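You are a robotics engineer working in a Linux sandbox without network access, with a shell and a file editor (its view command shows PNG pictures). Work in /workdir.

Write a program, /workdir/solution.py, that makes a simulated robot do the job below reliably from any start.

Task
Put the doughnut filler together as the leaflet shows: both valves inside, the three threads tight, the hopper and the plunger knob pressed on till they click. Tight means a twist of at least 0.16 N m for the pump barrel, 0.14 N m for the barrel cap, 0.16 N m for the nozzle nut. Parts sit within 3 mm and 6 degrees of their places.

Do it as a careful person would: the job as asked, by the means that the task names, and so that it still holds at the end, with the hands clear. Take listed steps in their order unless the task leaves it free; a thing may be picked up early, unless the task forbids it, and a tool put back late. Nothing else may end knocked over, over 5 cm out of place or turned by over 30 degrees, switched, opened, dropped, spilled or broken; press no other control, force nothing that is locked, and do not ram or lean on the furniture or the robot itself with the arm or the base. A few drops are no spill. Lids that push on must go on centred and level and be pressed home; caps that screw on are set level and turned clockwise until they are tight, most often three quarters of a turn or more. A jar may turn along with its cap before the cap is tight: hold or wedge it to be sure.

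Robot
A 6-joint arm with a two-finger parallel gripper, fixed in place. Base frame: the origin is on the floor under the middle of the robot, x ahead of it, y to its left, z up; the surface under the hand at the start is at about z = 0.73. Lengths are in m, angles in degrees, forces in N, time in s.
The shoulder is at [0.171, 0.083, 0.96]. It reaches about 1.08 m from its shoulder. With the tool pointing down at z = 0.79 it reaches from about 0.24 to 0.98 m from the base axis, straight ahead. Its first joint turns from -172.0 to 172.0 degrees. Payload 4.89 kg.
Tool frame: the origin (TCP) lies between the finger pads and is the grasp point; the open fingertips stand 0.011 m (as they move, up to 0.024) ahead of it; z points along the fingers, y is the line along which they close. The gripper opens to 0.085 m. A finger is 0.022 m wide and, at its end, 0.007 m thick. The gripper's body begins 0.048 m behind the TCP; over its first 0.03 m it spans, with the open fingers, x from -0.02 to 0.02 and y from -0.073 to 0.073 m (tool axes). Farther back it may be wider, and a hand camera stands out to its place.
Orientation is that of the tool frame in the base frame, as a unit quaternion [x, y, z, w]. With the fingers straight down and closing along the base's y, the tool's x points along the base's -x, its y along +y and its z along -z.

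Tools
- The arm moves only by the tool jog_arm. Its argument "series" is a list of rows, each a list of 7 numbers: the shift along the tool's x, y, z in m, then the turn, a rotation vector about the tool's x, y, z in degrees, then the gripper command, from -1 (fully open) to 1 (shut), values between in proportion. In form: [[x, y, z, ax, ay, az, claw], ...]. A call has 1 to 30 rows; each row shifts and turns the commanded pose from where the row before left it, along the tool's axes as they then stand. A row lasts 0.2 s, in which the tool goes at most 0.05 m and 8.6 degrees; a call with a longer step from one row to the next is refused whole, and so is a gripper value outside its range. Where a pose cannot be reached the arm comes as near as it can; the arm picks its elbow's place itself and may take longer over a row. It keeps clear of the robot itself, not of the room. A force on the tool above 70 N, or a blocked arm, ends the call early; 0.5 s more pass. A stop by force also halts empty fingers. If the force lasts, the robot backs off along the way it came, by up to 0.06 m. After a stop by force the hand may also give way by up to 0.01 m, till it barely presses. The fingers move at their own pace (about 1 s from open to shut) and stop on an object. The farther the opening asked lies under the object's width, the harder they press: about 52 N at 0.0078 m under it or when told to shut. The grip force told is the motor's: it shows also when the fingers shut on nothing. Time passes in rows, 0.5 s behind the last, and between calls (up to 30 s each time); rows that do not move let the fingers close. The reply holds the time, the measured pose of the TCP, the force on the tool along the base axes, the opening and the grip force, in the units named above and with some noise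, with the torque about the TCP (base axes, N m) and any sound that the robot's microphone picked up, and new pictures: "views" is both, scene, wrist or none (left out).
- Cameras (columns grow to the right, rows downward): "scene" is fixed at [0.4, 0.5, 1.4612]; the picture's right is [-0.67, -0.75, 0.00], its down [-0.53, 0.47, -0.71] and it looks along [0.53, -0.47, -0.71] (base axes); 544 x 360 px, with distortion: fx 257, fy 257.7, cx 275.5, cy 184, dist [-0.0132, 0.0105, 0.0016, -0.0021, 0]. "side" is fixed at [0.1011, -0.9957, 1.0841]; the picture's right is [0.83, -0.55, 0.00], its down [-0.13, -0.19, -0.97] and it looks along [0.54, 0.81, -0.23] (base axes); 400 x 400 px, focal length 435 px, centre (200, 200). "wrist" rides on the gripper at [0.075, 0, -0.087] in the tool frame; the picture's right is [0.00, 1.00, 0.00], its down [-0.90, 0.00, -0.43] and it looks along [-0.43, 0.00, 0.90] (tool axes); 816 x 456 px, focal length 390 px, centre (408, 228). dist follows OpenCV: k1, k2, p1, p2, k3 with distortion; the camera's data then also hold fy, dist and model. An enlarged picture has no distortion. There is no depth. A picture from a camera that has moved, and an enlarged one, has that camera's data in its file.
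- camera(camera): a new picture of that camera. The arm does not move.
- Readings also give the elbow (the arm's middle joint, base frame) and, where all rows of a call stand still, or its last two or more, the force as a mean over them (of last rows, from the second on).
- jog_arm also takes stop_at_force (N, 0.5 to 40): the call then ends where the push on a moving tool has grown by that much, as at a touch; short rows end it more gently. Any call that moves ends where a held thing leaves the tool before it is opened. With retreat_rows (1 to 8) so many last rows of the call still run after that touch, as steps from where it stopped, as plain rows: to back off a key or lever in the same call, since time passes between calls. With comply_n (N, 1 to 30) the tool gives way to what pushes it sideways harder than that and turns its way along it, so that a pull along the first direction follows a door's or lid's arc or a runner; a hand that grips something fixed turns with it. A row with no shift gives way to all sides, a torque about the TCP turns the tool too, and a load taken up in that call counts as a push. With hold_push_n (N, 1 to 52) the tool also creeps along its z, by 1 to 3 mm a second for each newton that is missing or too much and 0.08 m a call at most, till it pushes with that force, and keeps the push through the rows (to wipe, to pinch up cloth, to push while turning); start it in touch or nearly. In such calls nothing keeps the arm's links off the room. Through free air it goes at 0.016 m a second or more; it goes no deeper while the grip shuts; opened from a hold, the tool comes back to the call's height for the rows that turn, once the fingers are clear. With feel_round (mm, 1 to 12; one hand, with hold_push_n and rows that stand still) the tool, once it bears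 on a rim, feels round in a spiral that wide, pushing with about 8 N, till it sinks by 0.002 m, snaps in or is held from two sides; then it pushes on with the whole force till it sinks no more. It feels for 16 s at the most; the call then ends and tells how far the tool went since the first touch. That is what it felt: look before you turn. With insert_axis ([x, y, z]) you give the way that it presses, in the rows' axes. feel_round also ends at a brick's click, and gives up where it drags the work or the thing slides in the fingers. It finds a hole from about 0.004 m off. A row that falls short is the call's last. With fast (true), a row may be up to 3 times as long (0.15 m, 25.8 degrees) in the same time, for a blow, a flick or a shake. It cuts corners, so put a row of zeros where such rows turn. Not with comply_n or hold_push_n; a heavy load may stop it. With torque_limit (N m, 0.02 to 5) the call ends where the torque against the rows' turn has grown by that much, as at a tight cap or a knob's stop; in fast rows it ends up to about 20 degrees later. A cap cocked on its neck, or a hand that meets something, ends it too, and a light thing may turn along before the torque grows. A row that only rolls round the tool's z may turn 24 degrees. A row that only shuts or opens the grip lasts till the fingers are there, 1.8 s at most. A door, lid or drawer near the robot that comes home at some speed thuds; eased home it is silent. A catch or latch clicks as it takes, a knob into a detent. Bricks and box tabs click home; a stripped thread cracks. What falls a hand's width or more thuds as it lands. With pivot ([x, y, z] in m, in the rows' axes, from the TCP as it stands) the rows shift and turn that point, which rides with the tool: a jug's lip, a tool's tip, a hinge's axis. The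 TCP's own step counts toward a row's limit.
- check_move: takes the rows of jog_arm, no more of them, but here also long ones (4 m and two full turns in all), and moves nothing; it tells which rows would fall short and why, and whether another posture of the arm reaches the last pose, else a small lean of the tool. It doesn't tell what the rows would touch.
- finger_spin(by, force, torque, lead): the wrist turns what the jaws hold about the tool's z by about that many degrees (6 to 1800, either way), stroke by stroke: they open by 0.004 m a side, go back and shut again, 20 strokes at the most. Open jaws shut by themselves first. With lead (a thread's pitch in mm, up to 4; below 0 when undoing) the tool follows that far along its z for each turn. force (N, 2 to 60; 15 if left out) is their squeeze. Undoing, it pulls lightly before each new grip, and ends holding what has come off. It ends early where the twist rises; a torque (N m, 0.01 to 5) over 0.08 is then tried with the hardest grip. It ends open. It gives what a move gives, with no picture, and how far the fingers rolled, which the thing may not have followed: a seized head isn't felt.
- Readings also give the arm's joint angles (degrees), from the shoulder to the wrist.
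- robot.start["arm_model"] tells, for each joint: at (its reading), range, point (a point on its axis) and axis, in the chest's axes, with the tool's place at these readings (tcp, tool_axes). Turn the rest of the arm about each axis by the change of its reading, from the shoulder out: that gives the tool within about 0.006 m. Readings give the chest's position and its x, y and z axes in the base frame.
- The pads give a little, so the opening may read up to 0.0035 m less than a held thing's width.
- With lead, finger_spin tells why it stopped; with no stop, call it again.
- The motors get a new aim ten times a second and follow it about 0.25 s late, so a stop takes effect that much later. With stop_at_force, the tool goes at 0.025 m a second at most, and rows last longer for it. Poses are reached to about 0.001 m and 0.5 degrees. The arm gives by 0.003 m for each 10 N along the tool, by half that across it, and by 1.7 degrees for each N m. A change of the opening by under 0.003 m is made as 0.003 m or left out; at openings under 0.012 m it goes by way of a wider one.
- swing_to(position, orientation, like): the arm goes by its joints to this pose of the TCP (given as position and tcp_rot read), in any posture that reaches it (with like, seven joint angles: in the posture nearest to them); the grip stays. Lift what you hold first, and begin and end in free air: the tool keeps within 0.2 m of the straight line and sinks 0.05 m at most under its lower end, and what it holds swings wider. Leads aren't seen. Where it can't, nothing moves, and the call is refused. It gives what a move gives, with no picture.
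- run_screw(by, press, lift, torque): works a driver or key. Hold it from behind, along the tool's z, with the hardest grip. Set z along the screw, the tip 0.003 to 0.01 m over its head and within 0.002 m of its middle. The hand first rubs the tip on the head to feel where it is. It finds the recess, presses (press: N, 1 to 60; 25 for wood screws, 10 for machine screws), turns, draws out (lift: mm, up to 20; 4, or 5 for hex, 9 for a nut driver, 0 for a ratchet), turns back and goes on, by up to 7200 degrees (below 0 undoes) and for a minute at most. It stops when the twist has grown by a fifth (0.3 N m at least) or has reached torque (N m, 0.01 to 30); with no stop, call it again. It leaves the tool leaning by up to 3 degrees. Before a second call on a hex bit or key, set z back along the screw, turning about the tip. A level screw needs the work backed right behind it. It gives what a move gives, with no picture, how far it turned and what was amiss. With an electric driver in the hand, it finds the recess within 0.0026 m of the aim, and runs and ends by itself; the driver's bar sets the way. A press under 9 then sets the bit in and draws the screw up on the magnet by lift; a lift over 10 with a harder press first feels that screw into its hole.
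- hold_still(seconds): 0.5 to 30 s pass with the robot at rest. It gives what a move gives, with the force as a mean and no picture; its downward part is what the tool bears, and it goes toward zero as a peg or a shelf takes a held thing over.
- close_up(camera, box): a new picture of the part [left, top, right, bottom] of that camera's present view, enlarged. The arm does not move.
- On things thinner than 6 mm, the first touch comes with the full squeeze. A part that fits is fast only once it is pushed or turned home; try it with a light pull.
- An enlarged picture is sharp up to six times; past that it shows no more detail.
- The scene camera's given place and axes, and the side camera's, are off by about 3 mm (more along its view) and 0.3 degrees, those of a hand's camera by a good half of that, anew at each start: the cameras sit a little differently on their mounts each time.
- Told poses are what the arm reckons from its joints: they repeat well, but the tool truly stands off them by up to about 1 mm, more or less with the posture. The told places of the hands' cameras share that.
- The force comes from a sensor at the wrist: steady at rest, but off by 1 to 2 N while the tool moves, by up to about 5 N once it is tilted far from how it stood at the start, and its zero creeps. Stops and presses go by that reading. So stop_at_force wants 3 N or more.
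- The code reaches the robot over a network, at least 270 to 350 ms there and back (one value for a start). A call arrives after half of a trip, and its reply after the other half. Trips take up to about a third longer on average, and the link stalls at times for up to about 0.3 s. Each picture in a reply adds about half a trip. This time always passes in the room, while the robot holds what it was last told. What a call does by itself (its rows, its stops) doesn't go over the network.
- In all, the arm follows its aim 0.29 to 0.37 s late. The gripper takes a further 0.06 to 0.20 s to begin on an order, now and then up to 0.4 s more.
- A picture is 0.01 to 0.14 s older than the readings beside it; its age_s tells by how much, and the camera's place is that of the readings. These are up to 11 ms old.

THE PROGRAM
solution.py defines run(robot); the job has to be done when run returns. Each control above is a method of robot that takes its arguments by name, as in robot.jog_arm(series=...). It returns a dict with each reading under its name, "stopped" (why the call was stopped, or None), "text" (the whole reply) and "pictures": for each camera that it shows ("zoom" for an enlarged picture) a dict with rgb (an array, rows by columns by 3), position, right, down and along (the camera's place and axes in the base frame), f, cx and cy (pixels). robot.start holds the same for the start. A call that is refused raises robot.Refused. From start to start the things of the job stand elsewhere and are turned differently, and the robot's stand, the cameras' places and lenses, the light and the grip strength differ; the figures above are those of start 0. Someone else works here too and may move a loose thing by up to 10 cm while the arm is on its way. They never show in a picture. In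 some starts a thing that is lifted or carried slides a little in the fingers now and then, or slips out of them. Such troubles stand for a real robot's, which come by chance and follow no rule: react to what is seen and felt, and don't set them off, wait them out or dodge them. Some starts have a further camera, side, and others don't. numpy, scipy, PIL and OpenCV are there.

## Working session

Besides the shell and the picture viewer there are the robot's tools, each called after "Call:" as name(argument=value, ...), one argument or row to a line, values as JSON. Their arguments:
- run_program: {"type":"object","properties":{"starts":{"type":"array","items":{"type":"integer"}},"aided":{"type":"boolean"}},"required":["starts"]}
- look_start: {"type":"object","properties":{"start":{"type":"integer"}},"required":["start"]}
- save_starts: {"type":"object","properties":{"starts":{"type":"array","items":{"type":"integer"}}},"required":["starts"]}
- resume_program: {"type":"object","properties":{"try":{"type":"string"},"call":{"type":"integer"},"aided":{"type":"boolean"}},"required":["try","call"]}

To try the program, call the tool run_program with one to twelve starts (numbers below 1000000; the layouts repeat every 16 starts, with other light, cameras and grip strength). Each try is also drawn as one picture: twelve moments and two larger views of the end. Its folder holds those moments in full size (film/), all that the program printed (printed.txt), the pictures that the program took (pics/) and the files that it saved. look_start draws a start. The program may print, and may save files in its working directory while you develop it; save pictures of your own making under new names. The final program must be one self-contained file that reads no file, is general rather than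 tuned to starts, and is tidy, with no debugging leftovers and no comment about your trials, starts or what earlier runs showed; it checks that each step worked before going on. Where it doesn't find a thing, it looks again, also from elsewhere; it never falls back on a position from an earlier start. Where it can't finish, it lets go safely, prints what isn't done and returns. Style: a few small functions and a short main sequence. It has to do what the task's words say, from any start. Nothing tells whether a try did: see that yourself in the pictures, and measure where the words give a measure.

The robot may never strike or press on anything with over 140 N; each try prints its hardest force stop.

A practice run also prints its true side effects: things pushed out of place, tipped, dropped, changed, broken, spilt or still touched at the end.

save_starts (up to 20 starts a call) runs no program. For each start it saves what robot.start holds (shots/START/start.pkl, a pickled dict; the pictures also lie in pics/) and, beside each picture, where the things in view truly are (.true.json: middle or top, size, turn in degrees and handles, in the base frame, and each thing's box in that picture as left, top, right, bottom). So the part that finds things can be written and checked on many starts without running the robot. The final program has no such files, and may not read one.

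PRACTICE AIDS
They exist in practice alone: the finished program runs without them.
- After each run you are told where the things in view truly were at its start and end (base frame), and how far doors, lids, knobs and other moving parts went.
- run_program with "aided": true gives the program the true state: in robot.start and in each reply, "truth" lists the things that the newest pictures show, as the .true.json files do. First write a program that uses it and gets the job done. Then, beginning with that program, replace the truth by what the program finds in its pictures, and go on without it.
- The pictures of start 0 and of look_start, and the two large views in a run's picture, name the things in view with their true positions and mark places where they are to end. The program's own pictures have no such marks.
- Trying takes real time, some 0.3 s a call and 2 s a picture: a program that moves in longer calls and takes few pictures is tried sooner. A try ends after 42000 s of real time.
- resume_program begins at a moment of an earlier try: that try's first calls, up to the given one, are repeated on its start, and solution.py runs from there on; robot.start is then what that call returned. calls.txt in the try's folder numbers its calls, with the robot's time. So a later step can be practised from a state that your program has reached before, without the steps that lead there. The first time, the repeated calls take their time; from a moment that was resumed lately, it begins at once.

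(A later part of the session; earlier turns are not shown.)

```bash
cd /workdir && cat src/00_geometry* src/10_parts* src/20_vision*
```

```text
"""Puts the doughnut filler together, finding and checking every part with the wrist camera."""
from collections import namedtuple
from contextlib import suppress
from functools import cache
from itertools import islice

import cv2
import numpy as np
from scipy.spatial.transform import Rotation

MM = 1e-3
UP = np.array([0.0, 0.0, 1.0])
BENCH = 0.73


class Trouble(Exception):
    """A step did not work."""


# ---------------------------------------------------------------- frames (4 x 4 matrices)

def unit(v):
    return v / (np.linalg.norm(v, axis=-1, keepdims=True) + 1e-12)


def frame(place=(0, 0, 0), turn=(0, 0, 0)):
    """A shift in metres after a turn, given as a rotation vector in degrees."""
    T = np.eye(4)
    T[:3, :3] = Rotation.from_rotvec(np.array(turn, float), degrees=True).as_matrix()
    T[:3, 3] = place
    return T


def about(point, turn):
    return frame(point, turn) @ frame(-np.asarray(point))


def raised(T, height):
    return frame(UP * height) @ T


def apply(T, points):
    return points @ T[:3, :3].T + T[:3, 3]


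def inverse(T):
    return np.linalg.inv(T)


def turn_of(T):
    return Rotation.from_matrix(T[:3, :3]).as_rotvec(degrees=True)


def bearing(v):
    return np.degrees(np.arctan2(v[1], v[0]))


def distance(a, b):
    return np.linalg.norm(a - b)


def wrap(angle):
    return (angle + 180) % 360 - 180


def angle_between(a, b):
    return np.degrees(np.arccos(np.clip(unit(a) @ unit(b), -1, 1)))


def tool_at(place, yaw, lean=0):
    """Fingers down and the camera behind them as seen along yaw; lean swings the fingers ahead."""
    return frame(place, (0, 0, yaw)) @ frame(turn=(0, 180 - lean, 0))


def between(A, B, step, angle):
    """Evenly spaced poses from just after A up to B."""
    shift, turn = B[:3, 3] - A[:3, 3], turn_of(inverse(A) @ B)
    n = max(1, int(np.ceil(max(np.linalg.norm(shift) / step, np.linalg.norm(turn) / angle) - 1e-6)))
    return [frame(shift * k / n) @ A @ frame(turn=turn * k / n) for k in range(1, n + 1)]


# ---------------------------------------------------------------- solids (given in mm)

class Lathe:
    """A body of revolution about z; its outline lists (radius, height) corners."""

    def __init__(self, outline, x=0):
        self.outline = np.array(outline) * MM
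        self.origin = np.array([x * MM, 0, 0])
        self.sides = list(zip(self.outline, np.roll(self.outline, -1, 0)))

    def ring(self, r, z, angles):
        return np.stack(np.broadcast_arrays(r * np.cos(angles), r * np.sin(angles), z), -1) + self.origin

    def hides(self, points, eye):
        """Whether the way from each point to the eye crosses the surface."""
        p, d = points - self.origin, eye - points
        hidden = np.zeros(len(p), bool)
        for (r, z), (r2, z2) in self.sides:
            slope = (r2 - r) / (z2 - z or 1e-6)
            radius, growth = r + slope * (p[:, 2] - z), slope * d[:, 2]
            a = d[:, 0] ** 2 + d[:, 1] ** 2 - growth ** 2
            b = p[:, 0] * d[:, 0] + p[:, 1] * d[:, 1] - radius * growth
            square = b ** 2 - a * (p[:, 0] ** 2 + p[:, 1] ** 2 - radius ** 2)
            for t in (-b + np.outer((-1, 1), np.sqrt(np.abs(square)))) / (a + 1e-15):
                share = (p[:, 2] + t * d[:, 2] - z) / (z2 - z or 1e-6)
                hidden |= (square > 0) & (t > 0.003) & (t < 1) & (share > 0) & (share < 1)
        return hidden

    @cache
    def skin(self, gap):
        return np.vstack([self.ring(r, z, np.linspace(0, 2 * np.pi, int(2 * np.pi * r / gap) + 2))
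                          for a, b in self.sides for r, z in np.linspace(a, b, int(np.hypot(*(b - a)) / gap) + 2)])

    def edges(self, eye):
        """Points and tangents of the corner circles and of the outline lines seen from the eye."""
        eye = eye - self.origin
        for (r, z), (r2, z2) in self.sides:
            if r > 0:
                angles = np.linspace(0, 2 * np.pi, int(np.clip(6000 * r, 30, 100)), endpoint=False)
                yield self.ring(r, z, angles), self.ring(1, 0, angles + np.pi / 2) - self.origin
            if r > 0 and abs(z2 - z) > 2 * MM:
                cosine = (r + (r2 - r) * (eye[2] - z) / (z2 - z)) / np.hypot(*eye[:2])
                for side in (-1, 1) if abs(cosine) < 1 else ():
                    angle = np.arctan2(eye[1], eye[0]) + side * np.arccos(cosine)
                    yield line(self.ring(r, z, angle), self.ring(r2, z2, angle), 1.2 * MM)


class Box:
    def __init__(self, x, y, z):
        self.low, self.high = np.sort([x, y, z]).T * MM
        self.corners = np.array([(a, b, c) for a in x for b in y for c in z]) * MM

    def hides(self, points, eye):
        enters, leaves = np.sort([(self.low - points) / (eye - points), (self.high - points) / (eye - points)], 0)
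        return (np.maximum(enters.max(1), 0) + 0.002 < leaves.min(1)) & (leaves.min(1) < 1)

    @cache
    def skin(self, gap):
        axes = [np.linspace(a, b, int((b - a) / gap) + 2) for a, b in zip(self.low, self.high)]
        points = np.stack(np.meshgrid(*axes), -1).reshape(-1, 3)
        return points[((points == self.low) | (points == self.high)).any(1)]

    def edges(self, eye):
        return [line(self.corners[i], self.corners[i + bit], 5 * MM) for i in range(8) for bit in (1, 2, 4) if not i & bit]


def line(a, b, gap):
    n = int(np.linalg.norm(b - a) / gap) + 2
    return a + np.outer((np.arange(n) + 0.5) / n, b - a), np.tile(unit(b - a), (n, 1))


@cache
def hand_solids(gap):
    """The gripper, so many mm open, with its camera, in the tool frame."""
    half, tip = gap / 2, fingertip(gap * MM) / MM
    solids = [Box((-20, 20), (-55 - 0.45 * half, 55 + 0.45 * half), (-95, -48)), Box((-40, 40), (-40, 40), (-200, -95)),
              Box((-56, -30), (-15, 15), (-120, -78)), Box((38, 102), (-16, 16), (-125, -78))]
    for side in (-1, 1):
        solids += [Box((-11, 11), (side * (half + 0.3), side * (half + 7.5)), (tip - 38, tip)),
                   Box((-11, 11), (side * (half + 7), side * (half + 13)), (tip - 38, tip - 6)),
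                   Box((-20, 20), (side * (half + 2), side * (half + 32)), (-48, tip - 36))]
    return solids


def fingertip(opening):
    """How far the fingertips stand ahead of the TCP."""
    return np.sqrt(0.057 ** 2 - (opening / 2 - 0.005) ** 2) - 0.0327


# ---------------------------------------------------------------- the things on the bench

HOPPER_PORT, BOSS, NOZZLE_PORT = -88, 0, 72
SEAT = [(5.5, 49), (4.6, 48.1), (4.6, 40)]

SOLIDS = {
    "base": [Box((-131.3, 107.3), (-59.2, 59.2), (0, 10)), Box((-118, 94.2), (-29.1, 29.1), (10, 40)),
             Lathe([(21, 40), (21, 60.6), (17, 61), (15.4, 59.4), (15.4, 49)] + SEAT, HOPPER_PORT),
             Lathe([(0, 40), (13, 40), (13, 48.7), (11.7, 50), (0, 50)], BOSS),
             Lathe([(15.9, 40), (15.9, 54.7), (12.7, 55), (11.9, 54.2), (11.9, 49)] + SEAT, NOZZLE_PORT)],
    "valve": [Lathe([(0, 0), (3.1, 0), (3.9, 0.9), (3.9, 8.3), (10.9, 8.3), (10.9, 11.4), (5.9, 11.4), (5.9, 33.5), (4.4, 36), (0, 36)])],
    "nozzle": [Lathe([(10, 0), (15.5, 0), (15.5, 2.7), (12.2, 2.7), (12.2, 23), (3.8, 31.8), (3.8, 80), (2.6, 84), (0, 84),
                      (0, 30), (10, 21)])],
    "nut": [Lathe([(16.6, 0), (20.9, 0), (20.9, 15.3), (20.4, 16), (13.4, 16), (12.7, 14.7), (12.7, 12.4), (16.6, 12.4)])],
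    "barrel": [Lathe([(15, 0), (19, 0), (19, 20), (19.5, 20), (19.5, 50), (19, 50), (19, 75), (15, 75), (13.8, 73.8), (13.8, 1.2)])],
    "piston": [Lathe([(0, 0), (12.7, 0), (12.7, 13.4), (4.9, 13.4), (4.9, 113.4), (3.7, 115), (0, 115)])],
    "cap": [Lathe([(19.4, 0), (24, 0), (24, 15.4), (23.5, 16), (6.4, 16), (5.4, 14.5), (5.4, 12), (19.4, 12)])],
    "spring": [Lathe([(6.1, 0), (8.4, 0), (8.4, 30), (6.1, 30)])],
    "knob": [Lathe([(5, 0), (12, 0), (12, 15.1), (19.8, 15.1), (19.8, 24.3), (18.3, 26.3), (0, 29), (0, 12), (5, 12)])],
    "hopper": [Lathe([(11.8, 0), (15, 0), (15, 11.5), (19.2, 11.5), (19.2, 32), (46, 72), (46, 131), (44.3, 131), (44.3, 72),
                      (17.6, 33), (11.8, 33)])],
    "lid": [Lathe([(0, 0), (42, 0), (42, 6.5), (49, 6.5), (49, 9.7), (8.2, 12), (8.2, 19.3), (12.6, 19.3), (12.6, 33), (0, 34)])],
    "holder": [Lathe([(0, 0), (26, 0), (26, 4), (18, 4), (18, 22), (14.5, 22), (14.5, 4), (0, 4)])],
    "board": [Box((-65, 65), (-100, 100), (0, 18))],
    "pump": [Lathe([(0, 40), (24, 40), (24, 182), (0, 182)], BOSS), Lathe([(0, 40), (5, 40), (5, 139), (0, 139)], NOZZLE_PORT)],
    "ribs": [Lathe([(0, 20), (19.4, 20)]), Lathe([(0, 50), (19.4, 50)])],
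    "leaflet": [Box((-1, 1), (-210, 210), (0, 300))],
}


class Thing:
    def __init__(self, kind, pose, solids=None):
        self.kind, self.pose, self.solids = kind, pose, solids or SOLIDS[kind]

    @property
    def axis(self):
        return self.pose[:3, 2]

    @property
    def upright(self):
        return self.axis[2] > 0.97

    @property
    def top(self):
        return self.skin(0.01)[:, 2].max()

    @property
    def middle(self):
        skin = self.solids[0].skin(0.05)
        return apply(self.pose, (skin.min(0) + skin.max(0)) / 2 * ((0, 0, 1) if isinstance(self.solids[0], Lathe) else 1))

    @property
    def size(self):
        return np.ptp(self.solids[0].skin(0.05), axis=0).max()

    def at(self, height, x=0):
        """The point on the axis so many mm above the foot."""
        return apply(self.pose, np.array([x, 0, height]) * MM)

    def hides(self, points, eye):
        points, eye = apply(inverse(self.pose), points), apply(inverse(self.pose), eye)
        return np.any([solid.hides(points, eye) for solid in self.solids], 0)

    def skin(self, gap):
        return apply(self.pose, np.vstack([solid.skin(gap) for solid in self.solids]))

    def edges(self, eye):
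        eye = apply(inverse(self.pose), eye)
        points, tangents = map(np.vstack, zip(*[edge for solid in self.solids for edge in solid.edges(eye)]))
        return apply(self.pose, points), tangents @ self.pose[:3, :3].T


# ---------------------------------------------------------------- fitting a thing's edges to pictures

def camera_pose(picture):
    axes = np.column_stack([picture["right"], picture["down"], picture["along"]])
    return frame(picture["position"], Rotation.from_matrix(axes).as_rotvec(degrees=True))


class View:
    """A picture without distortion, with the camera's pose and the hand that hides part of it."""

    def __init__(self, picture, pose, hand=()):
        self.rgb, self.pose, self.hand = picture["rgb"], pose, hand
        self.lens = np.array([[picture["f"], 0, picture["cx"] - 0.5], [0, picture["f"], picture["cy"] - 0.5], [0, 0, 1]])
        self.slopes = {}

    @property
    def eye(self):
        return self.pose[:3, 3]

    @property
    def projection(self):
        return self.lens @ inverse(self.pose)[:3]

    def pixels(self, points):
        p = apply(self.projection, points)
        return np.float32(p[..., :2] / np.maximum(p[..., 2:], 1e-3))

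    def pixel_size(self, point):
        return np.linalg.norm(point - self.eye) / self.lens[0, 0]

    def shows(self, points):
        uv = self.pixels(points)
        return ((uv > 3) & (uv < np.array(self.rgb.shape[1::-1]) - 4)).all(-1)

    def cover(self, things, grow):
        """Mask of the pixels that these things take up."""
        mask = np.zeros(self.rgb.shape[:2], np.uint8)
        for thing in things:
            for solid in thing.solids:
                points = apply(thing.pose, solid.skin(0.01))
                ahead = points[(points - self.eye) @ self.pose[:3, 2] > 0.02]
                if len(ahead):
                    cv2.fillConvexPoly(mask, cv2.convexHull(np.int32(self.pixels(ahead))), 1)
        return cv2.dilate(mask, np.ones((2 * grow + 1,) * 2)) > 0

    def edge_strength(self, points, tangents, spots, blur):
        """How clearly, in units of the grain, edges run at spots[i] the way the edge at points[i] does."""
        blur = max(1.0, round(blur))
        if blur not in self.slopes:
            tone = cv2.GaussianBlur(np.sqrt(np.float32(self.rgb) + 4), (0, 0), blur)
            dy, dx = np.gradient(tone, axis=(0, 1))
            tensor = np.stack([dx * dx, dx * dy, dy * dy], -1).sum(2)
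            self.slopes[blur] = tensor / (np.percentile(tensor[..., 0] + tensor[..., 2], 35) * 10 + (0.06 / blur) ** 2)
        tx, ty = unit(self.pixels(points + tangents * MM) - self.pixels(points)).T[..., None]
        xx, xy, yy = cv2.remap(self.slopes[blur], self.pixels(spots), None, cv2.INTER_CUBIC).transpose(2, 0, 1)
        along = xx * tx * tx + 2 * xy * tx * ty + yy * ty * ty
        return np.maximum(xx + yy - 5 * along, 0)


def visible_edges(view, thing, others):
    points, tangents = thing.edges(view.eye)
    keep = view.shows(points) & (points[:, 2] > BENCH - 3 * MM)
    for other in [thing, *view.hand[:1], *others]:
        if np.linalg.norm(other.middle - thing.middle) < 0.3:
            keep[keep] = ~other.hides(points[keep], view.eye)
    return points[keep], tangents[keep]


def edge_gaps(view, thing, others, reach):
    """Visible edge points, their normals, the gaps to the edges in the picture, and weights."""
    points, tangents = visible_edges(view, thing, others)
    if len(points) < 10:
        return np.zeros((0, 3)), np.zeros((0, 3)), np.zeros(0), np.zeros(0)
    normals = unit(np.cross(tangents, view.eye - points))
    pixel = view.pixel_size(points.mean(0))
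    steps = np.linspace(-1, 1, 61) * max(2 * reach, 3 * pixel)
    strength = view.edge_strength(points, tangents, points[:, None] + normals[:, None] * steps[:, None], reach / pixel / 6)
    clarity = strength / (1 + strength)
    peaks = (strength >= np.roll(strength, 1, 1)) & (strength > np.roll(strength, -1, 1))
    peaks[:, [0, -1]] = False
    best = np.argmax(peaks * clarity * np.exp(-2 * (steps / steps[-1]) ** 2), 1)
    return points, normals, steps[best], (peaks * clarity)[np.arange(len(best)), best]


def robust_solve(jacobian, gaps, weights, scale, prior, so_far):
    """The change that best closes the gaps, where a total change of prior's size is to be expected."""
    change = np.zeros(len(prior))
    for _ in range(6):
        w = weights / (1 + ((gaps - jacobian @ change) / scale) ** 2) / scale ** 2 / 4
        change = np.linalg.solve(jacobian.T * w @ jacobian + np.diag(prior ** -2.0), jacobian.T @ (w * gaps) - so_far / prior ** 2)
    return change


def motion_rows(points, normals, axes):
    """How far a shift (m) and a turn (degrees) in these axes carry the points along their normals."""
    points, normals = apply(inverse(axes), points), normals @ axes[:3, :3]
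    return np.hstack([normals, np.radians(np.cross(points, normals))])


def moved_in(axes, motion):
    return axes @ motion @ inverse(axes)


def moved(pose, axes, change):
    return moved_in(axes, frame(change[:3], change[3:6])) @ pose


def fit(thing, views, others, axes, play, reaches=(1.5, 0.8, 0.4, 0.3)):
    """Moves the thing onto its edges, by about play (mm, degrees) in the axes; tells the share that match."""
    prior, total = np.array(play) * [MM, MM, MM, 1, 1, 1], np.zeros(6)
    pixel = min(view.pixel_size(thing.at(0)) for view in views)
    for reach in reaches:
        points, normals, gaps, weights = map(np.concatenate, zip(*[edge_gaps(v, thing, others, reach * MM) for v in views]))
        if len(points) == 0:
            return 0.0
        jacobian = motion_rows(points, normals, axes)
        change = robust_solve(jacobian, gaps, weights, max(reach * MM, pixel) / 2, prior, total)
        thing.pose, total = moved(thing.pose, axes, change), total + change
    return weights @ np.exp(-((gaps - jacobian @ change) / max(0.5 * MM, pixel)) ** 2) / (len(gaps) + 15 * len(views))


def right_way_round(barrel, views):
    """The barrel's pose, turned end for end if its ribs, which lie nearer to its foot, say so."""
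    poses = [barrel.pose, barrel.pose @ about(UP * barrel.size / 2, (180, 0, 0))]
    return max(poses, key=lambda pose: fit(Thing("ribs", pose), views, [barrel], pose, (0.2, 0.2, 0.7, 0.01, 0.01, 0.01), (0.8, 0.4)))


def calibrate(base, views, camera):
    """Fits the base, and the camera's seat on the hand, to views from several sides; gives the seat's correction."""
    prior = np.array([5 * MM, 5 * MM, 1e-6, 1e-3, 1e-3, 3, 2 * MM, 2 * MM, 2.5 * MM, 0.2, 0.2, 0.2])
    mount, total, lens = np.eye(4), np.zeros(12), frame(camera[:3, 3])
    for reach in (3, 2, 1.5, 1, 0.7, 0.5, 0.4, 0.3):
        ports, rows = Thing("base", base.pose, base.solids[2:]), []
        for view in views:
            points, normals, gaps, weights = edge_gaps(view, base if reach > 1 else ports, [], reach * MM)
            rows.append(np.column_stack([motion_rows(points, normals, base.pose),
                                         -motion_rows(points, normals, view.hand[0].pose @ lens), gaps, weights]))
        rows = np.vstack(rows)
        change = robust_solve(rows[:, :12], rows[:, 12], rows[:, 13], reach * MM / 2, prior, total)
        base.pose, mount, total = moved(base.pose, base.pose, change), moved(mount, lens, change[6:]), total + change
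        for view in views:
            view.pose = moved(view.pose, view.hand[0].pose @ lens, change[6:])
    return mount
```

```bash
cd /workdir && cat src/30_survey* src/40_arm* src/50_plan*
```

```text
# ---------------------------------------------------------------- finding the things on the bench

CELL, LAYER = 0.004, 0.008
CORNER, CELLS = np.array([0.0, -0.95, BENCH]), (480, 300)
COLOURS = ["grey", "dark", "red", "brass", "green"]

# Colour, and the tilts at which a thing rests on the bench; the first ones are the usual ones.
LOOKS = {
    "base": ("grey", [0], []), "leaflet": ("grey", [28], []), "board": ("grey", [0], []),
    "hopper": ("grey", [0, 68, 84], [180]), "lid": ("red", [0], [148, 180]), "barrel": ("grey", [0, 90], []),
    "holder": ("grey", [0], []), "cap": ("dark", [0], [90, 180]), "knob": ("red", [0], [64, 180]),
    "nut": ("brass", [0], [90, 180]), "piston": ("grey", [0], [94]), "nozzle": ("grey", [0], [99]),
    "spring": ("grey", [0], [90]), "valve": ("green", [0], [103]),
}

# Where in another thing a part may stand.
STANDS = {("piston", "holder"): [(0, 0, 4)], ("hopper", "board"): [(13, -45, 6.5), (-13, 45, 6.5)],
          ("valve", "board"): [(13, -45, 4), (-13, 45, 4)]}


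def ramp(value, zero, one):
    return np.clip((value - zero) / (one - zero), 0, 1)


def tints(rgb):
    red, green, blue = np.log(np.float32(rgb) + 2).transpose(2, 0, 1)
    return np.dstack([red - green, blue - green, green])


def bench_tint(views):
    samples = np.vstack([tints(view.rgb[::5, ::5]).reshape(-1, 3) for view in views])
    counts, reds, blues = np.histogram2d(samples[:, 0], samples[:, 1], 30, [(-0.6, -0.06), (-0.5, 0.1)])
    i, j = np.unravel_index(counts.argmax(), counts.shape)
    return np.median(samples[np.hypot(samples[:, 0] - reds[i], samples[:, 1] - blues[j]) < 0.08], 0)


def colours(view, bench):
    """How much each pixel is of each of COLOURS, and last, of the bench's colour."""
    red, blue, light = (tints(cv2.GaussianBlur(view.rgb, (0, 0), 0.6)) - bench).transpose(2, 0, 1)
    shade = ramp(light, -0.2, -1)
    bare = ramp(np.hypot(red + 0.1 * shade, blue + 0.06 * shade), 0.12 + 0.04 * shade, 0.05 + 0.04 * shade)
    grey = (1 - bare) * ramp(np.hypot(red - 0.18, blue - 0.1), 0.28, 0.18)
    return np.float32(np.dstack([grey, grey * ramp(light, 0, -0.4), ramp(red, 0.5, 0.8) * ramp(blue, -0.3, -0.1),
                                 ramp(red, 0.15, 0.3) * ramp(blue, -0.15, -0.45), ramp(red, -0.12, -0.3), bare]))


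def onto_level(view, image, height):
    """The image as it falls on the grid of cells at a height above the bench."""
    cells = np.array([[CELL, 0, CORNER[0]], [0, CELL, CORNER[1]], [0, 0, BENCH + height], [0, 0, 1]])
    mapping = view.projection @ cells
    level = cv2.warpPerspective(image, mapping, CELLS[::-1], flags=cv2.INTER_LINEAR | cv2.WARP_INVERSE_MAP)
    rows, columns = np.ogrid[:CELLS[0], :CELLS[1]]
    level[mapping[2, 0] * columns + mapping[2, 1] * rows + mapping[2, 2] <= 0] = 0
    return level


def cells_of(points):
    column, row = np.round((points[..., :2] - CORNER[:2]) / CELL).astype(int).T
    return np.clip(row.T, 0, CELLS[0] - 1), np.clip(column.T, 0, CELLS[1] - 1)


def widened(heights, by):
    size = 2 * round(by / CELL) + 1
    return cv2.dilate(heights, cv2.getStructuringElement(cv2.MORPH_ELLIPSE, (size, size)))


def height_map(things):
    heights = np.zeros(CELLS, np.float32)
    for thing in things:
        skin = thing.skin(0.003)
        np.maximum.at(heights, cells_of(skin), np.float32(skin[:, 2] - BENCH))
    return heights


def resting(kind, tilt):
    """The thing lying on the bench at this tilt, with its middle over the origin."""
    thing = Thing(kind, frame(turn=(0, tilt, 0)))
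    low, high = np.percentile(thing.skin(0.004), (0, 100), 0)
    return frame(-(low + high) / 2 * (1, 1, 0) + UP * (BENCH - low[2])) @ thing.pose


def ring_around(points):
    """Spots just outside these points as seen from above, about as many to each side."""
    corners = points[cv2.convexHull(np.float32(points[:, :2]), returnPoints=False)[:, 0]]
    ring = np.vstack([line(a, b, CELL)[0] + 2 * CELL * unit(np.cross(b - a, UP)) for a, b in zip(corners, np.roll(corners, -1, 0))])
    bearings = bearing(((ring - (ring.min(0) + ring.max(0)) / 2)[:, :2] / np.ptp(ring[:, :2], axis=0)).T)
    return ring[[np.argmin(np.abs(wrap(bearings - b))) for b in range(0, 360, 9)]]


def settle(thing, views, others, reaches=(1.5, 0.8, 0.4, 0.3)):
    """Fits a thing that rests on something."""
    play = (5, 5, 0.02, 0.02, 0.02, 5) if abs(thing.axis[2]) > 0.9999 else (5, 5, 0.5, 3, 3, 8)
    return fit(thing, views, others, frame(thing.middle), play, reaches)


class Survey:
    """What several views agree on: the colour of each cell of the space above the bench."""

    def __init__(self, views, bench):
        self.views = views
        self.volume = np.zeros((len(COLOURS) + 1, 14, *CELLS), np.float32)
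        seen = [np.float32(~view.cover(view.hand, 4))[..., None] for view in views]
        self.images = [np.dstack([colours(view, bench) * mask, mask]) for view, mask in zip(views, seen)]
        for k in range(self.volume.shape[1]):
            levels = np.array([onto_level(view, image, k * LAYER) for view, image in zip(views, self.images)])
            self.volume[:, k] = np.moveaxis(levels[..., :-1].sum(0) / (levels[..., -1:].sum(0) + 0.2), -1, 0)
            if k == 0:
                self.bare, self.seen = np.moveaxis(levels[..., -2:].max(0), -1, 0)

    def guesses(self, kind, tilt, known):
        """Scores and poses at which the thing has its colour all over and the bench around it."""
        thing, colour = Thing(kind, resting(kind, tilt)), LOOKS[kind][0]
        skin, boxy = np.random.default_rng(0).permutation(thing.skin(0.003)), isinstance(thing.solids[0], Box)
        skin[:, 2] = np.minimum(skin[:, 2], BENCH + (LAYER if boxy else 0.1))
        alike = widened(height_map([o for o in known if LOOKS[o.kind][0] == colour or o.kind == "leaflet"]), CELL) > 0
        taken = widened(height_map(known), CELL) > 0
        inside = (self.volume[COLOURS.index(colour)] + 1j) * np.float32(np.where(alike, 0.1, 1))
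        inside[(np.arange(len(inside))[:, None, None] + 0.7) * LAYER < height_map(known)] = 1j - 1
        outside = np.where(taken, np.complex64(0.07 + 0.1j), np.minimum(2 * self.volume[-1], 1) + 1j)
        stride = 1 if thing.size < 0.1 else 2
        likely = (self.volume[COLOURS.index(colour), :4].max(0) > 0.15) & (widened(self.bare, 0.02 + thing.size / 4) > 0.9)
        rows, columns = stride * np.array(np.nonzero(likely[::stride, ::stride]))
        turns = np.arange(0, 360, min(10, 1 / thing.size)) if tilt % 180 or boxy else np.zeros(1)
        scores, ring = np.ones((len(turns), len(rows)), np.float32), ring_around(skin)
        for k, turn in enumerate(turns):
            for points, image, power in ((skin[:100], inside, 3 if boxy else 1), (ring, outside, 2)):
                steps = np.round(apply(frame(-UP * BENCH, (0, 0, turn)), points) / (CELL, CELL, LAYER))
                offsets = np.int32(steps @ (1, CELLS[1], CELLS[0] * CELLS[1]))
                mean = image.take(np.int32(rows * CELLS[1] + columns)[:, None] + offsets, mode="clip").mean(1)
                scores[k] *= np.maximum(mean.real / (mean.imag + 0.07), 0) ** power
        while scores.size and scores.max() > 0.02:
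            k, best = np.unravel_index(scores.argmax(), scores.shape)
            place = CORNER * (1, 1, 0) + (columns[best] * CELL, rows[best] * CELL, 0)
            if kind != "leaflet" or abs(wrap(turns[k] - bearing(place))) < 70:
                yield scores[k, best], frame(place, (0, 0, turns[k])) @ thing.pose
            scores[np.ix_(np.abs(wrap(turns - turns[k])) < 15, np.hypot(rows - rows[best], columns - columns[best]) < 4)] = 0

    def match(self, thing, known):
        """Fits the thing to the nearest views; tells the share of its edges that match."""
        views = sorted((v for v in self.views if v.shows(thing.middle)), key=lambda v: v.pixel_size(thing.middle))[:5]
        score = settle(thing, views, known, np.geomspace(2 + min(50 * thing.size, 7), 1, 5)) if views else 0
        return settle(thing, views, known, (4, 3, 2, 1.5, 1)) if score > 0.17 else score

    def find(self, kind, known, tilts):
        """How well the best matching thing of this kind matches, and that thing."""
        def poses():
            yield from (other.pose @ frame(np.array(place) * MM) for other in known for place in STANDS.get((kind, other.kind), ()))
            guesses = [guess for tilt in tilts for guess in islice(self.guesses(kind, tilt, known), 15)]
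            yield from (pose for _, pose in sorted(guesses, key=lambda guess: -guess[0])[:30])
            yield from [about(thing.middle, UP * turn) @ thing.pose for _, thing in found[:3] for turn in (-10, 10, -20, 20)]

        found = []
        for pose in poses():
            thing = Thing(kind, pose)
            score = self.match(thing, known)
            if all(np.linalg.norm(thing.middle - other.middle) > 0.015 for other in known):
                found = sorted([*found, (score, thing)], key=lambda f: -f[0])
            if len(found) > 6 and found[0][0] > 0.38:
                break
        return found[0] if found else (0, None)

    def clutter(self, known):
        """Heights of whatever else stands about: nothing stands where some view sees the bench or a known thing."""
        bare = [np.maximum(image[..., -2], view.cover(known, 4) * image[..., -1]) for view, image in zip(self.views, self.images)]
        top = np.argwhere(cv2.erode(self.bare, np.ones((5, 5))) > 0.9)[:, ::-1]
        blocked = self.seen > 0.9
        floor = hull_mask([*top, cells_of(np.zeros(3))[::-1]]) & ~hull_mask(top)
        blocked &= ~floor & (widened(np.float32(hull_mask(top)), 0.06) > 0)
        tall = cv2.blur(self.volume[0, 0], (9, 9)) > 0.5
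        heights = np.zeros(CELLS, np.float32)
        for height in np.arange(0, 0.3, 0.015):
            blocked &= np.max([onto_level(view, image, height) for view, image in zip(self.views, bare)], 0) < 0.5
            heights += 0.015 * (blocked & (tall | (height < 0.085)))
        return cv2.morphologyEx(heights, cv2.MORPH_OPEN, np.ones((3, 3)))


def hull_mask(cells):
    return cv2.fillConvexPoly(np.zeros(CELLS, np.uint8), cv2.convexHull(np.int32(cells)), 1) > 0


# ---------------------------------------------------------------- the arm

SHOULDER = np.array([0.06, 0.0, 0.96])
WRIST, SIDESTEP, LINK = 0.242, 0.134, 0.1
GIVE = np.array([0.15, 0.15, 0.3]) * MM


def posture(T):
    """Waist angle, reach and height of the wrist, and the three wrist angles for a pose of the tool."""
    wrist = T[:3, 3] - WRIST * T[:3, 2] - SHOULDER
    reach = np.sqrt(max(wrist[0] ** 2 + wrist[1] ** 2 - SIDESTEP ** 2, 1e-4))
    waist = bearing(wrist) - bearing((reach, SIDESTEP))
    turn = Rotation.from_matrix(tool_at(SHOULDER, waist)[:3, :3].T @ T[:3, :3])
    return np.array([waist, reach, wrist[2], *turn.as_euler("YXZ", degrees=True)])


def pose_of(q):
    turn = Rotation.from_euler("YXZ", q[3:], degrees=True).as_rotvec(degrees=True)
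    return tool_at(SHOULDER, q[0]) @ frame((-q[1], SIDESTEP, -q[2]), turn) @ frame(UP * WRIST)


def wrist_links(T):
    """Points along the middle of the wrist and the forearm's end, and how hard the pose is to reach (1: not at all)."""
    waist, reach, height, pitch, roll, spin = posture(T)
    joint = np.array([reach - LINK * np.cos(np.radians(pitch)), 0, height + LINK * np.sin(np.radians(pitch))])
    points = [(reach, SIDESTEP, height), joint + (0, SIDESTEP, 0), joint + (0, SIDESTEP / 2, 0), joint, 0.8 * joint]
    span = np.linalg.norm(joint)
    strain = max(ramp(span, 0.74, 0.805), ramp(span, 0.25, 0.17), ramp(reach, 0.22, 0.14), abs(spin / 172) ** 3, abs(roll / 70) ** 3)
    return apply(frame(SHOULDER, (0, 0, waist)), np.array(points)), strain


class Arm:
    """The robot, with what it holds. Moves start from the measured pose."""

    def __init__(self, robot):
        self.robot, self.claw = robot, -1.0
        self.held = self.in_hand = None
        self.mount = np.eye(4)
        self.read(robot.start)
        self.camera = inverse(self.pose) @ camera_pose(robot.start["pictures"]["wrist"])

    def read(self, reply):
        self.reply, self.opening, self.force = reply, reply["opening"], np.array(reply["force"])
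        self.note(frame(reply["position"], Rotation.from_quat(reply["tcp_rot"]).as_rotvec(degrees=True)))

    def note(self, pose):
        self.pose = pose
        if self.held:
            self.held.pose = pose @ self.in_hand

    def hold(self, thing):
        """Notes that the thing rides with the tool, its y axis put along the fingers' closing line."""
        in_hand = inverse(self.pose) @ thing.pose
        self.held, self.in_hand = thing, in_hand @ frame(turn=UP * (bearing(in_hand[1, :2]) - 90))

    def holding(self, pose):
        """The tool's pose at which the held thing has this pose."""
        return pose @ inverse(self.in_hand)

    @property
    def gripping(self):
        return self.reply["finger_force"] > 8 and self.opening > 1.2 * MM

    def move(self, *poses, step=0.04, angle=8, **options):
        """Goes through the poses in straight lines; tells why it was stopped, if it was."""
        path = [self.pose]
        for pose in poses:
            path += between(path[-1], pose, step, angle)
        shifts = [inverse(a) @ b for a, b in zip(path, path[1:])]
        rows = [[*T[:3, 3].tolist(), *turn_of(T).tolist(), self.claw] for T in shifts]
        for first in range(0, len(rows), 30):
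            self.read(self.robot.jog_arm(series=rows[first:first + 30], **options))
            if self.reply["stopped"]:
                return self.reply["stopped"]

    def stay(self, rows=2, **options):
        self.read(self.robot.jog_arm(series=[[0, 0, 0, 0, 0, 0, self.claw]] * rows, **options))

    def turn(self, point, degrees, rate, lead=0.0, **options):
        """Turns clockwise about the upright line through the point, sinking by lead for each turn."""
        rows = max(1, round(abs(degrees) / rate))
        down = -self.pose[2, :3] * degrees / rows
        row = [*(down * lead / 360).tolist(), *down.tolist(), self.claw]
        self.read(self.robot.jog_arm(series=[row] * rows, pivot=apply(inverse(self.pose), point).tolist(), **options))
        return self.reply["stopped"]

    def push(self, force, **options):
        """Pushes straight down with this force."""
        self.stay(12, hold_push_n=force, insert_axis=(-self.pose[2, :3]).tolist(), **options)

    def load(self, point, readings=1):
        """The force on the resting tool, and the torque about the point."""
        loads = []
        for _ in range(readings):
            self.stay(2)
            loads.append([*self.force, *(self.reply["ft_torque"] + np.cross(self.pose[:3, 3] - point, self.force))])
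        return np.mean(loads, 0)

    def relax(self, zero, push=0):
        """Gives way until the tool only pushes down, with this force; zero is the reading in free air."""
        for _ in range(3):
            force = self.load(self.pose[:3, 3])[:3] - zero[:3] - UP * push
            if np.linalg.norm(force) < 2:
                return
            self.move(frame(force * GIVE) @ self.pose)

    def aim(self, pose):
        """Goes to a nearby pose as exactly as it can."""
        for _ in range(3):
            self.move(pose, pose, pose, step=0.02, angle=4)
            if distance(self.pose[:3, 3], pose[:3, 3]) < 0.35 * MM:
                return

    def fingers(self, opening):
        self.claw = float(np.clip(1 - 2 * opening / 0.085, -1, 1))
        self.stay(3)

    def look(self, point=None, span=0.06):
        """The wrist camera's view, or with a point, the part of it that is so high around that point."""
        self.stay(1)
        if point is None:
            picture = self.robot.camera(camera="wrist")["pictures"]["wrist"]
        else:
            view = View(self.robot.start["pictures"]["wrist"], self.pose @ self.camera)
            size = np.array(view.rgb.shape[1::-1])
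            half = size / 2 * np.clip(span / view.pixel_size(point) / size[1], 1 / 6, 1)
            middle = np.clip(view.pixels(point), half, size - half)
            box = np.round([*(middle - half), *(middle + half)]).tolist()
            picture = self.robot.close_up(camera="wrist", box=box)["pictures"]["zoom"]
        self.note(camera_pose(picture) @ inverse(self.camera))
        hand = [Thing("hand", self.pose, hand_solids(round(self.opening / MM)))]
        return View(picture, self.pose @ self.mount @ self.camera, hand + ([Thing(self.held.kind, self.held.pose)] if self.held else []))


# ---------------------------------------------------------------- keeping clear of things

def hand_points(opening):
    return np.vstack([solid.skin(0.008) for solid in hand_solids(round(opening / MM))])


class Terrain:
    """The height of what stands on each cell of the bench."""

    def __init__(self, things, clutter):
        heights = np.maximum(height_map(things), clutter)
        self.near, self.around, self.far = (widened(heights, by) for by in (0.004, 0.02, 0.06))

    def room(self, pose, points, heights):
        """How far the tool could sink before these points of it, or the wrist, touch something."""
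        points, links = apply(pose, points), wrist_links(pose)[0]
        return min(np.min(points[:, 2] - heights[cells_of(points)]), np.min(links[:, 2] - self.far[cells_of(links)]) - 0.06) - BENCH

    def cost(self, poses, opening):
        """Infinite if the hand can't be at one of the poses, and the lower the more room and ease it has."""
        points, strain = hand_points(opening), max(wrist_links(pose)[1] for pose in poses)
        if strain >= 1 or any(self.room(pose, points, self.near) < 0 for pose in poses):
            return np.inf
        return 2 * strain + max(0, *(-self.room(pose, points, self.around) for pose in poses)) / 0.01

    def way(self, start, goal, points, clearance):
        """Poses from start to goal that rise over everything between them."""
        a, b = posture(start), posture(goal)
        count = int(np.max(np.abs(b - a) / (2.5, 0.03, 0.03, 5, 5, 7))) + 2
        way = [pose_of(q) for q in np.linspace(a, b, count)]
        needed = np.array([T[2, 3] - self.room(T, points, self.around) + clearance for T in way])
        needed = np.max([needed, np.r_[needed[1:], 0], np.r_[0, needed[:-1]], [T[2, 3] for T in way]], 0)
        levels = np.minimum(np.maximum.accumulate(needed), np.maximum.accumulate(needed[::-1])[::-1])
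        return [raised(T, level - T[2, 3]) for T, level in zip(way, levels)] + [goal]


def cheapest(options, what):
    """The option that costs least, from (cost, option) pairs."""
    cost, option = min(options, key=lambda pair: pair[0], default=(np.inf, None))
    if cost == np.inf:
        raise Trouble(f"there is no room to {what}")
    return option
```

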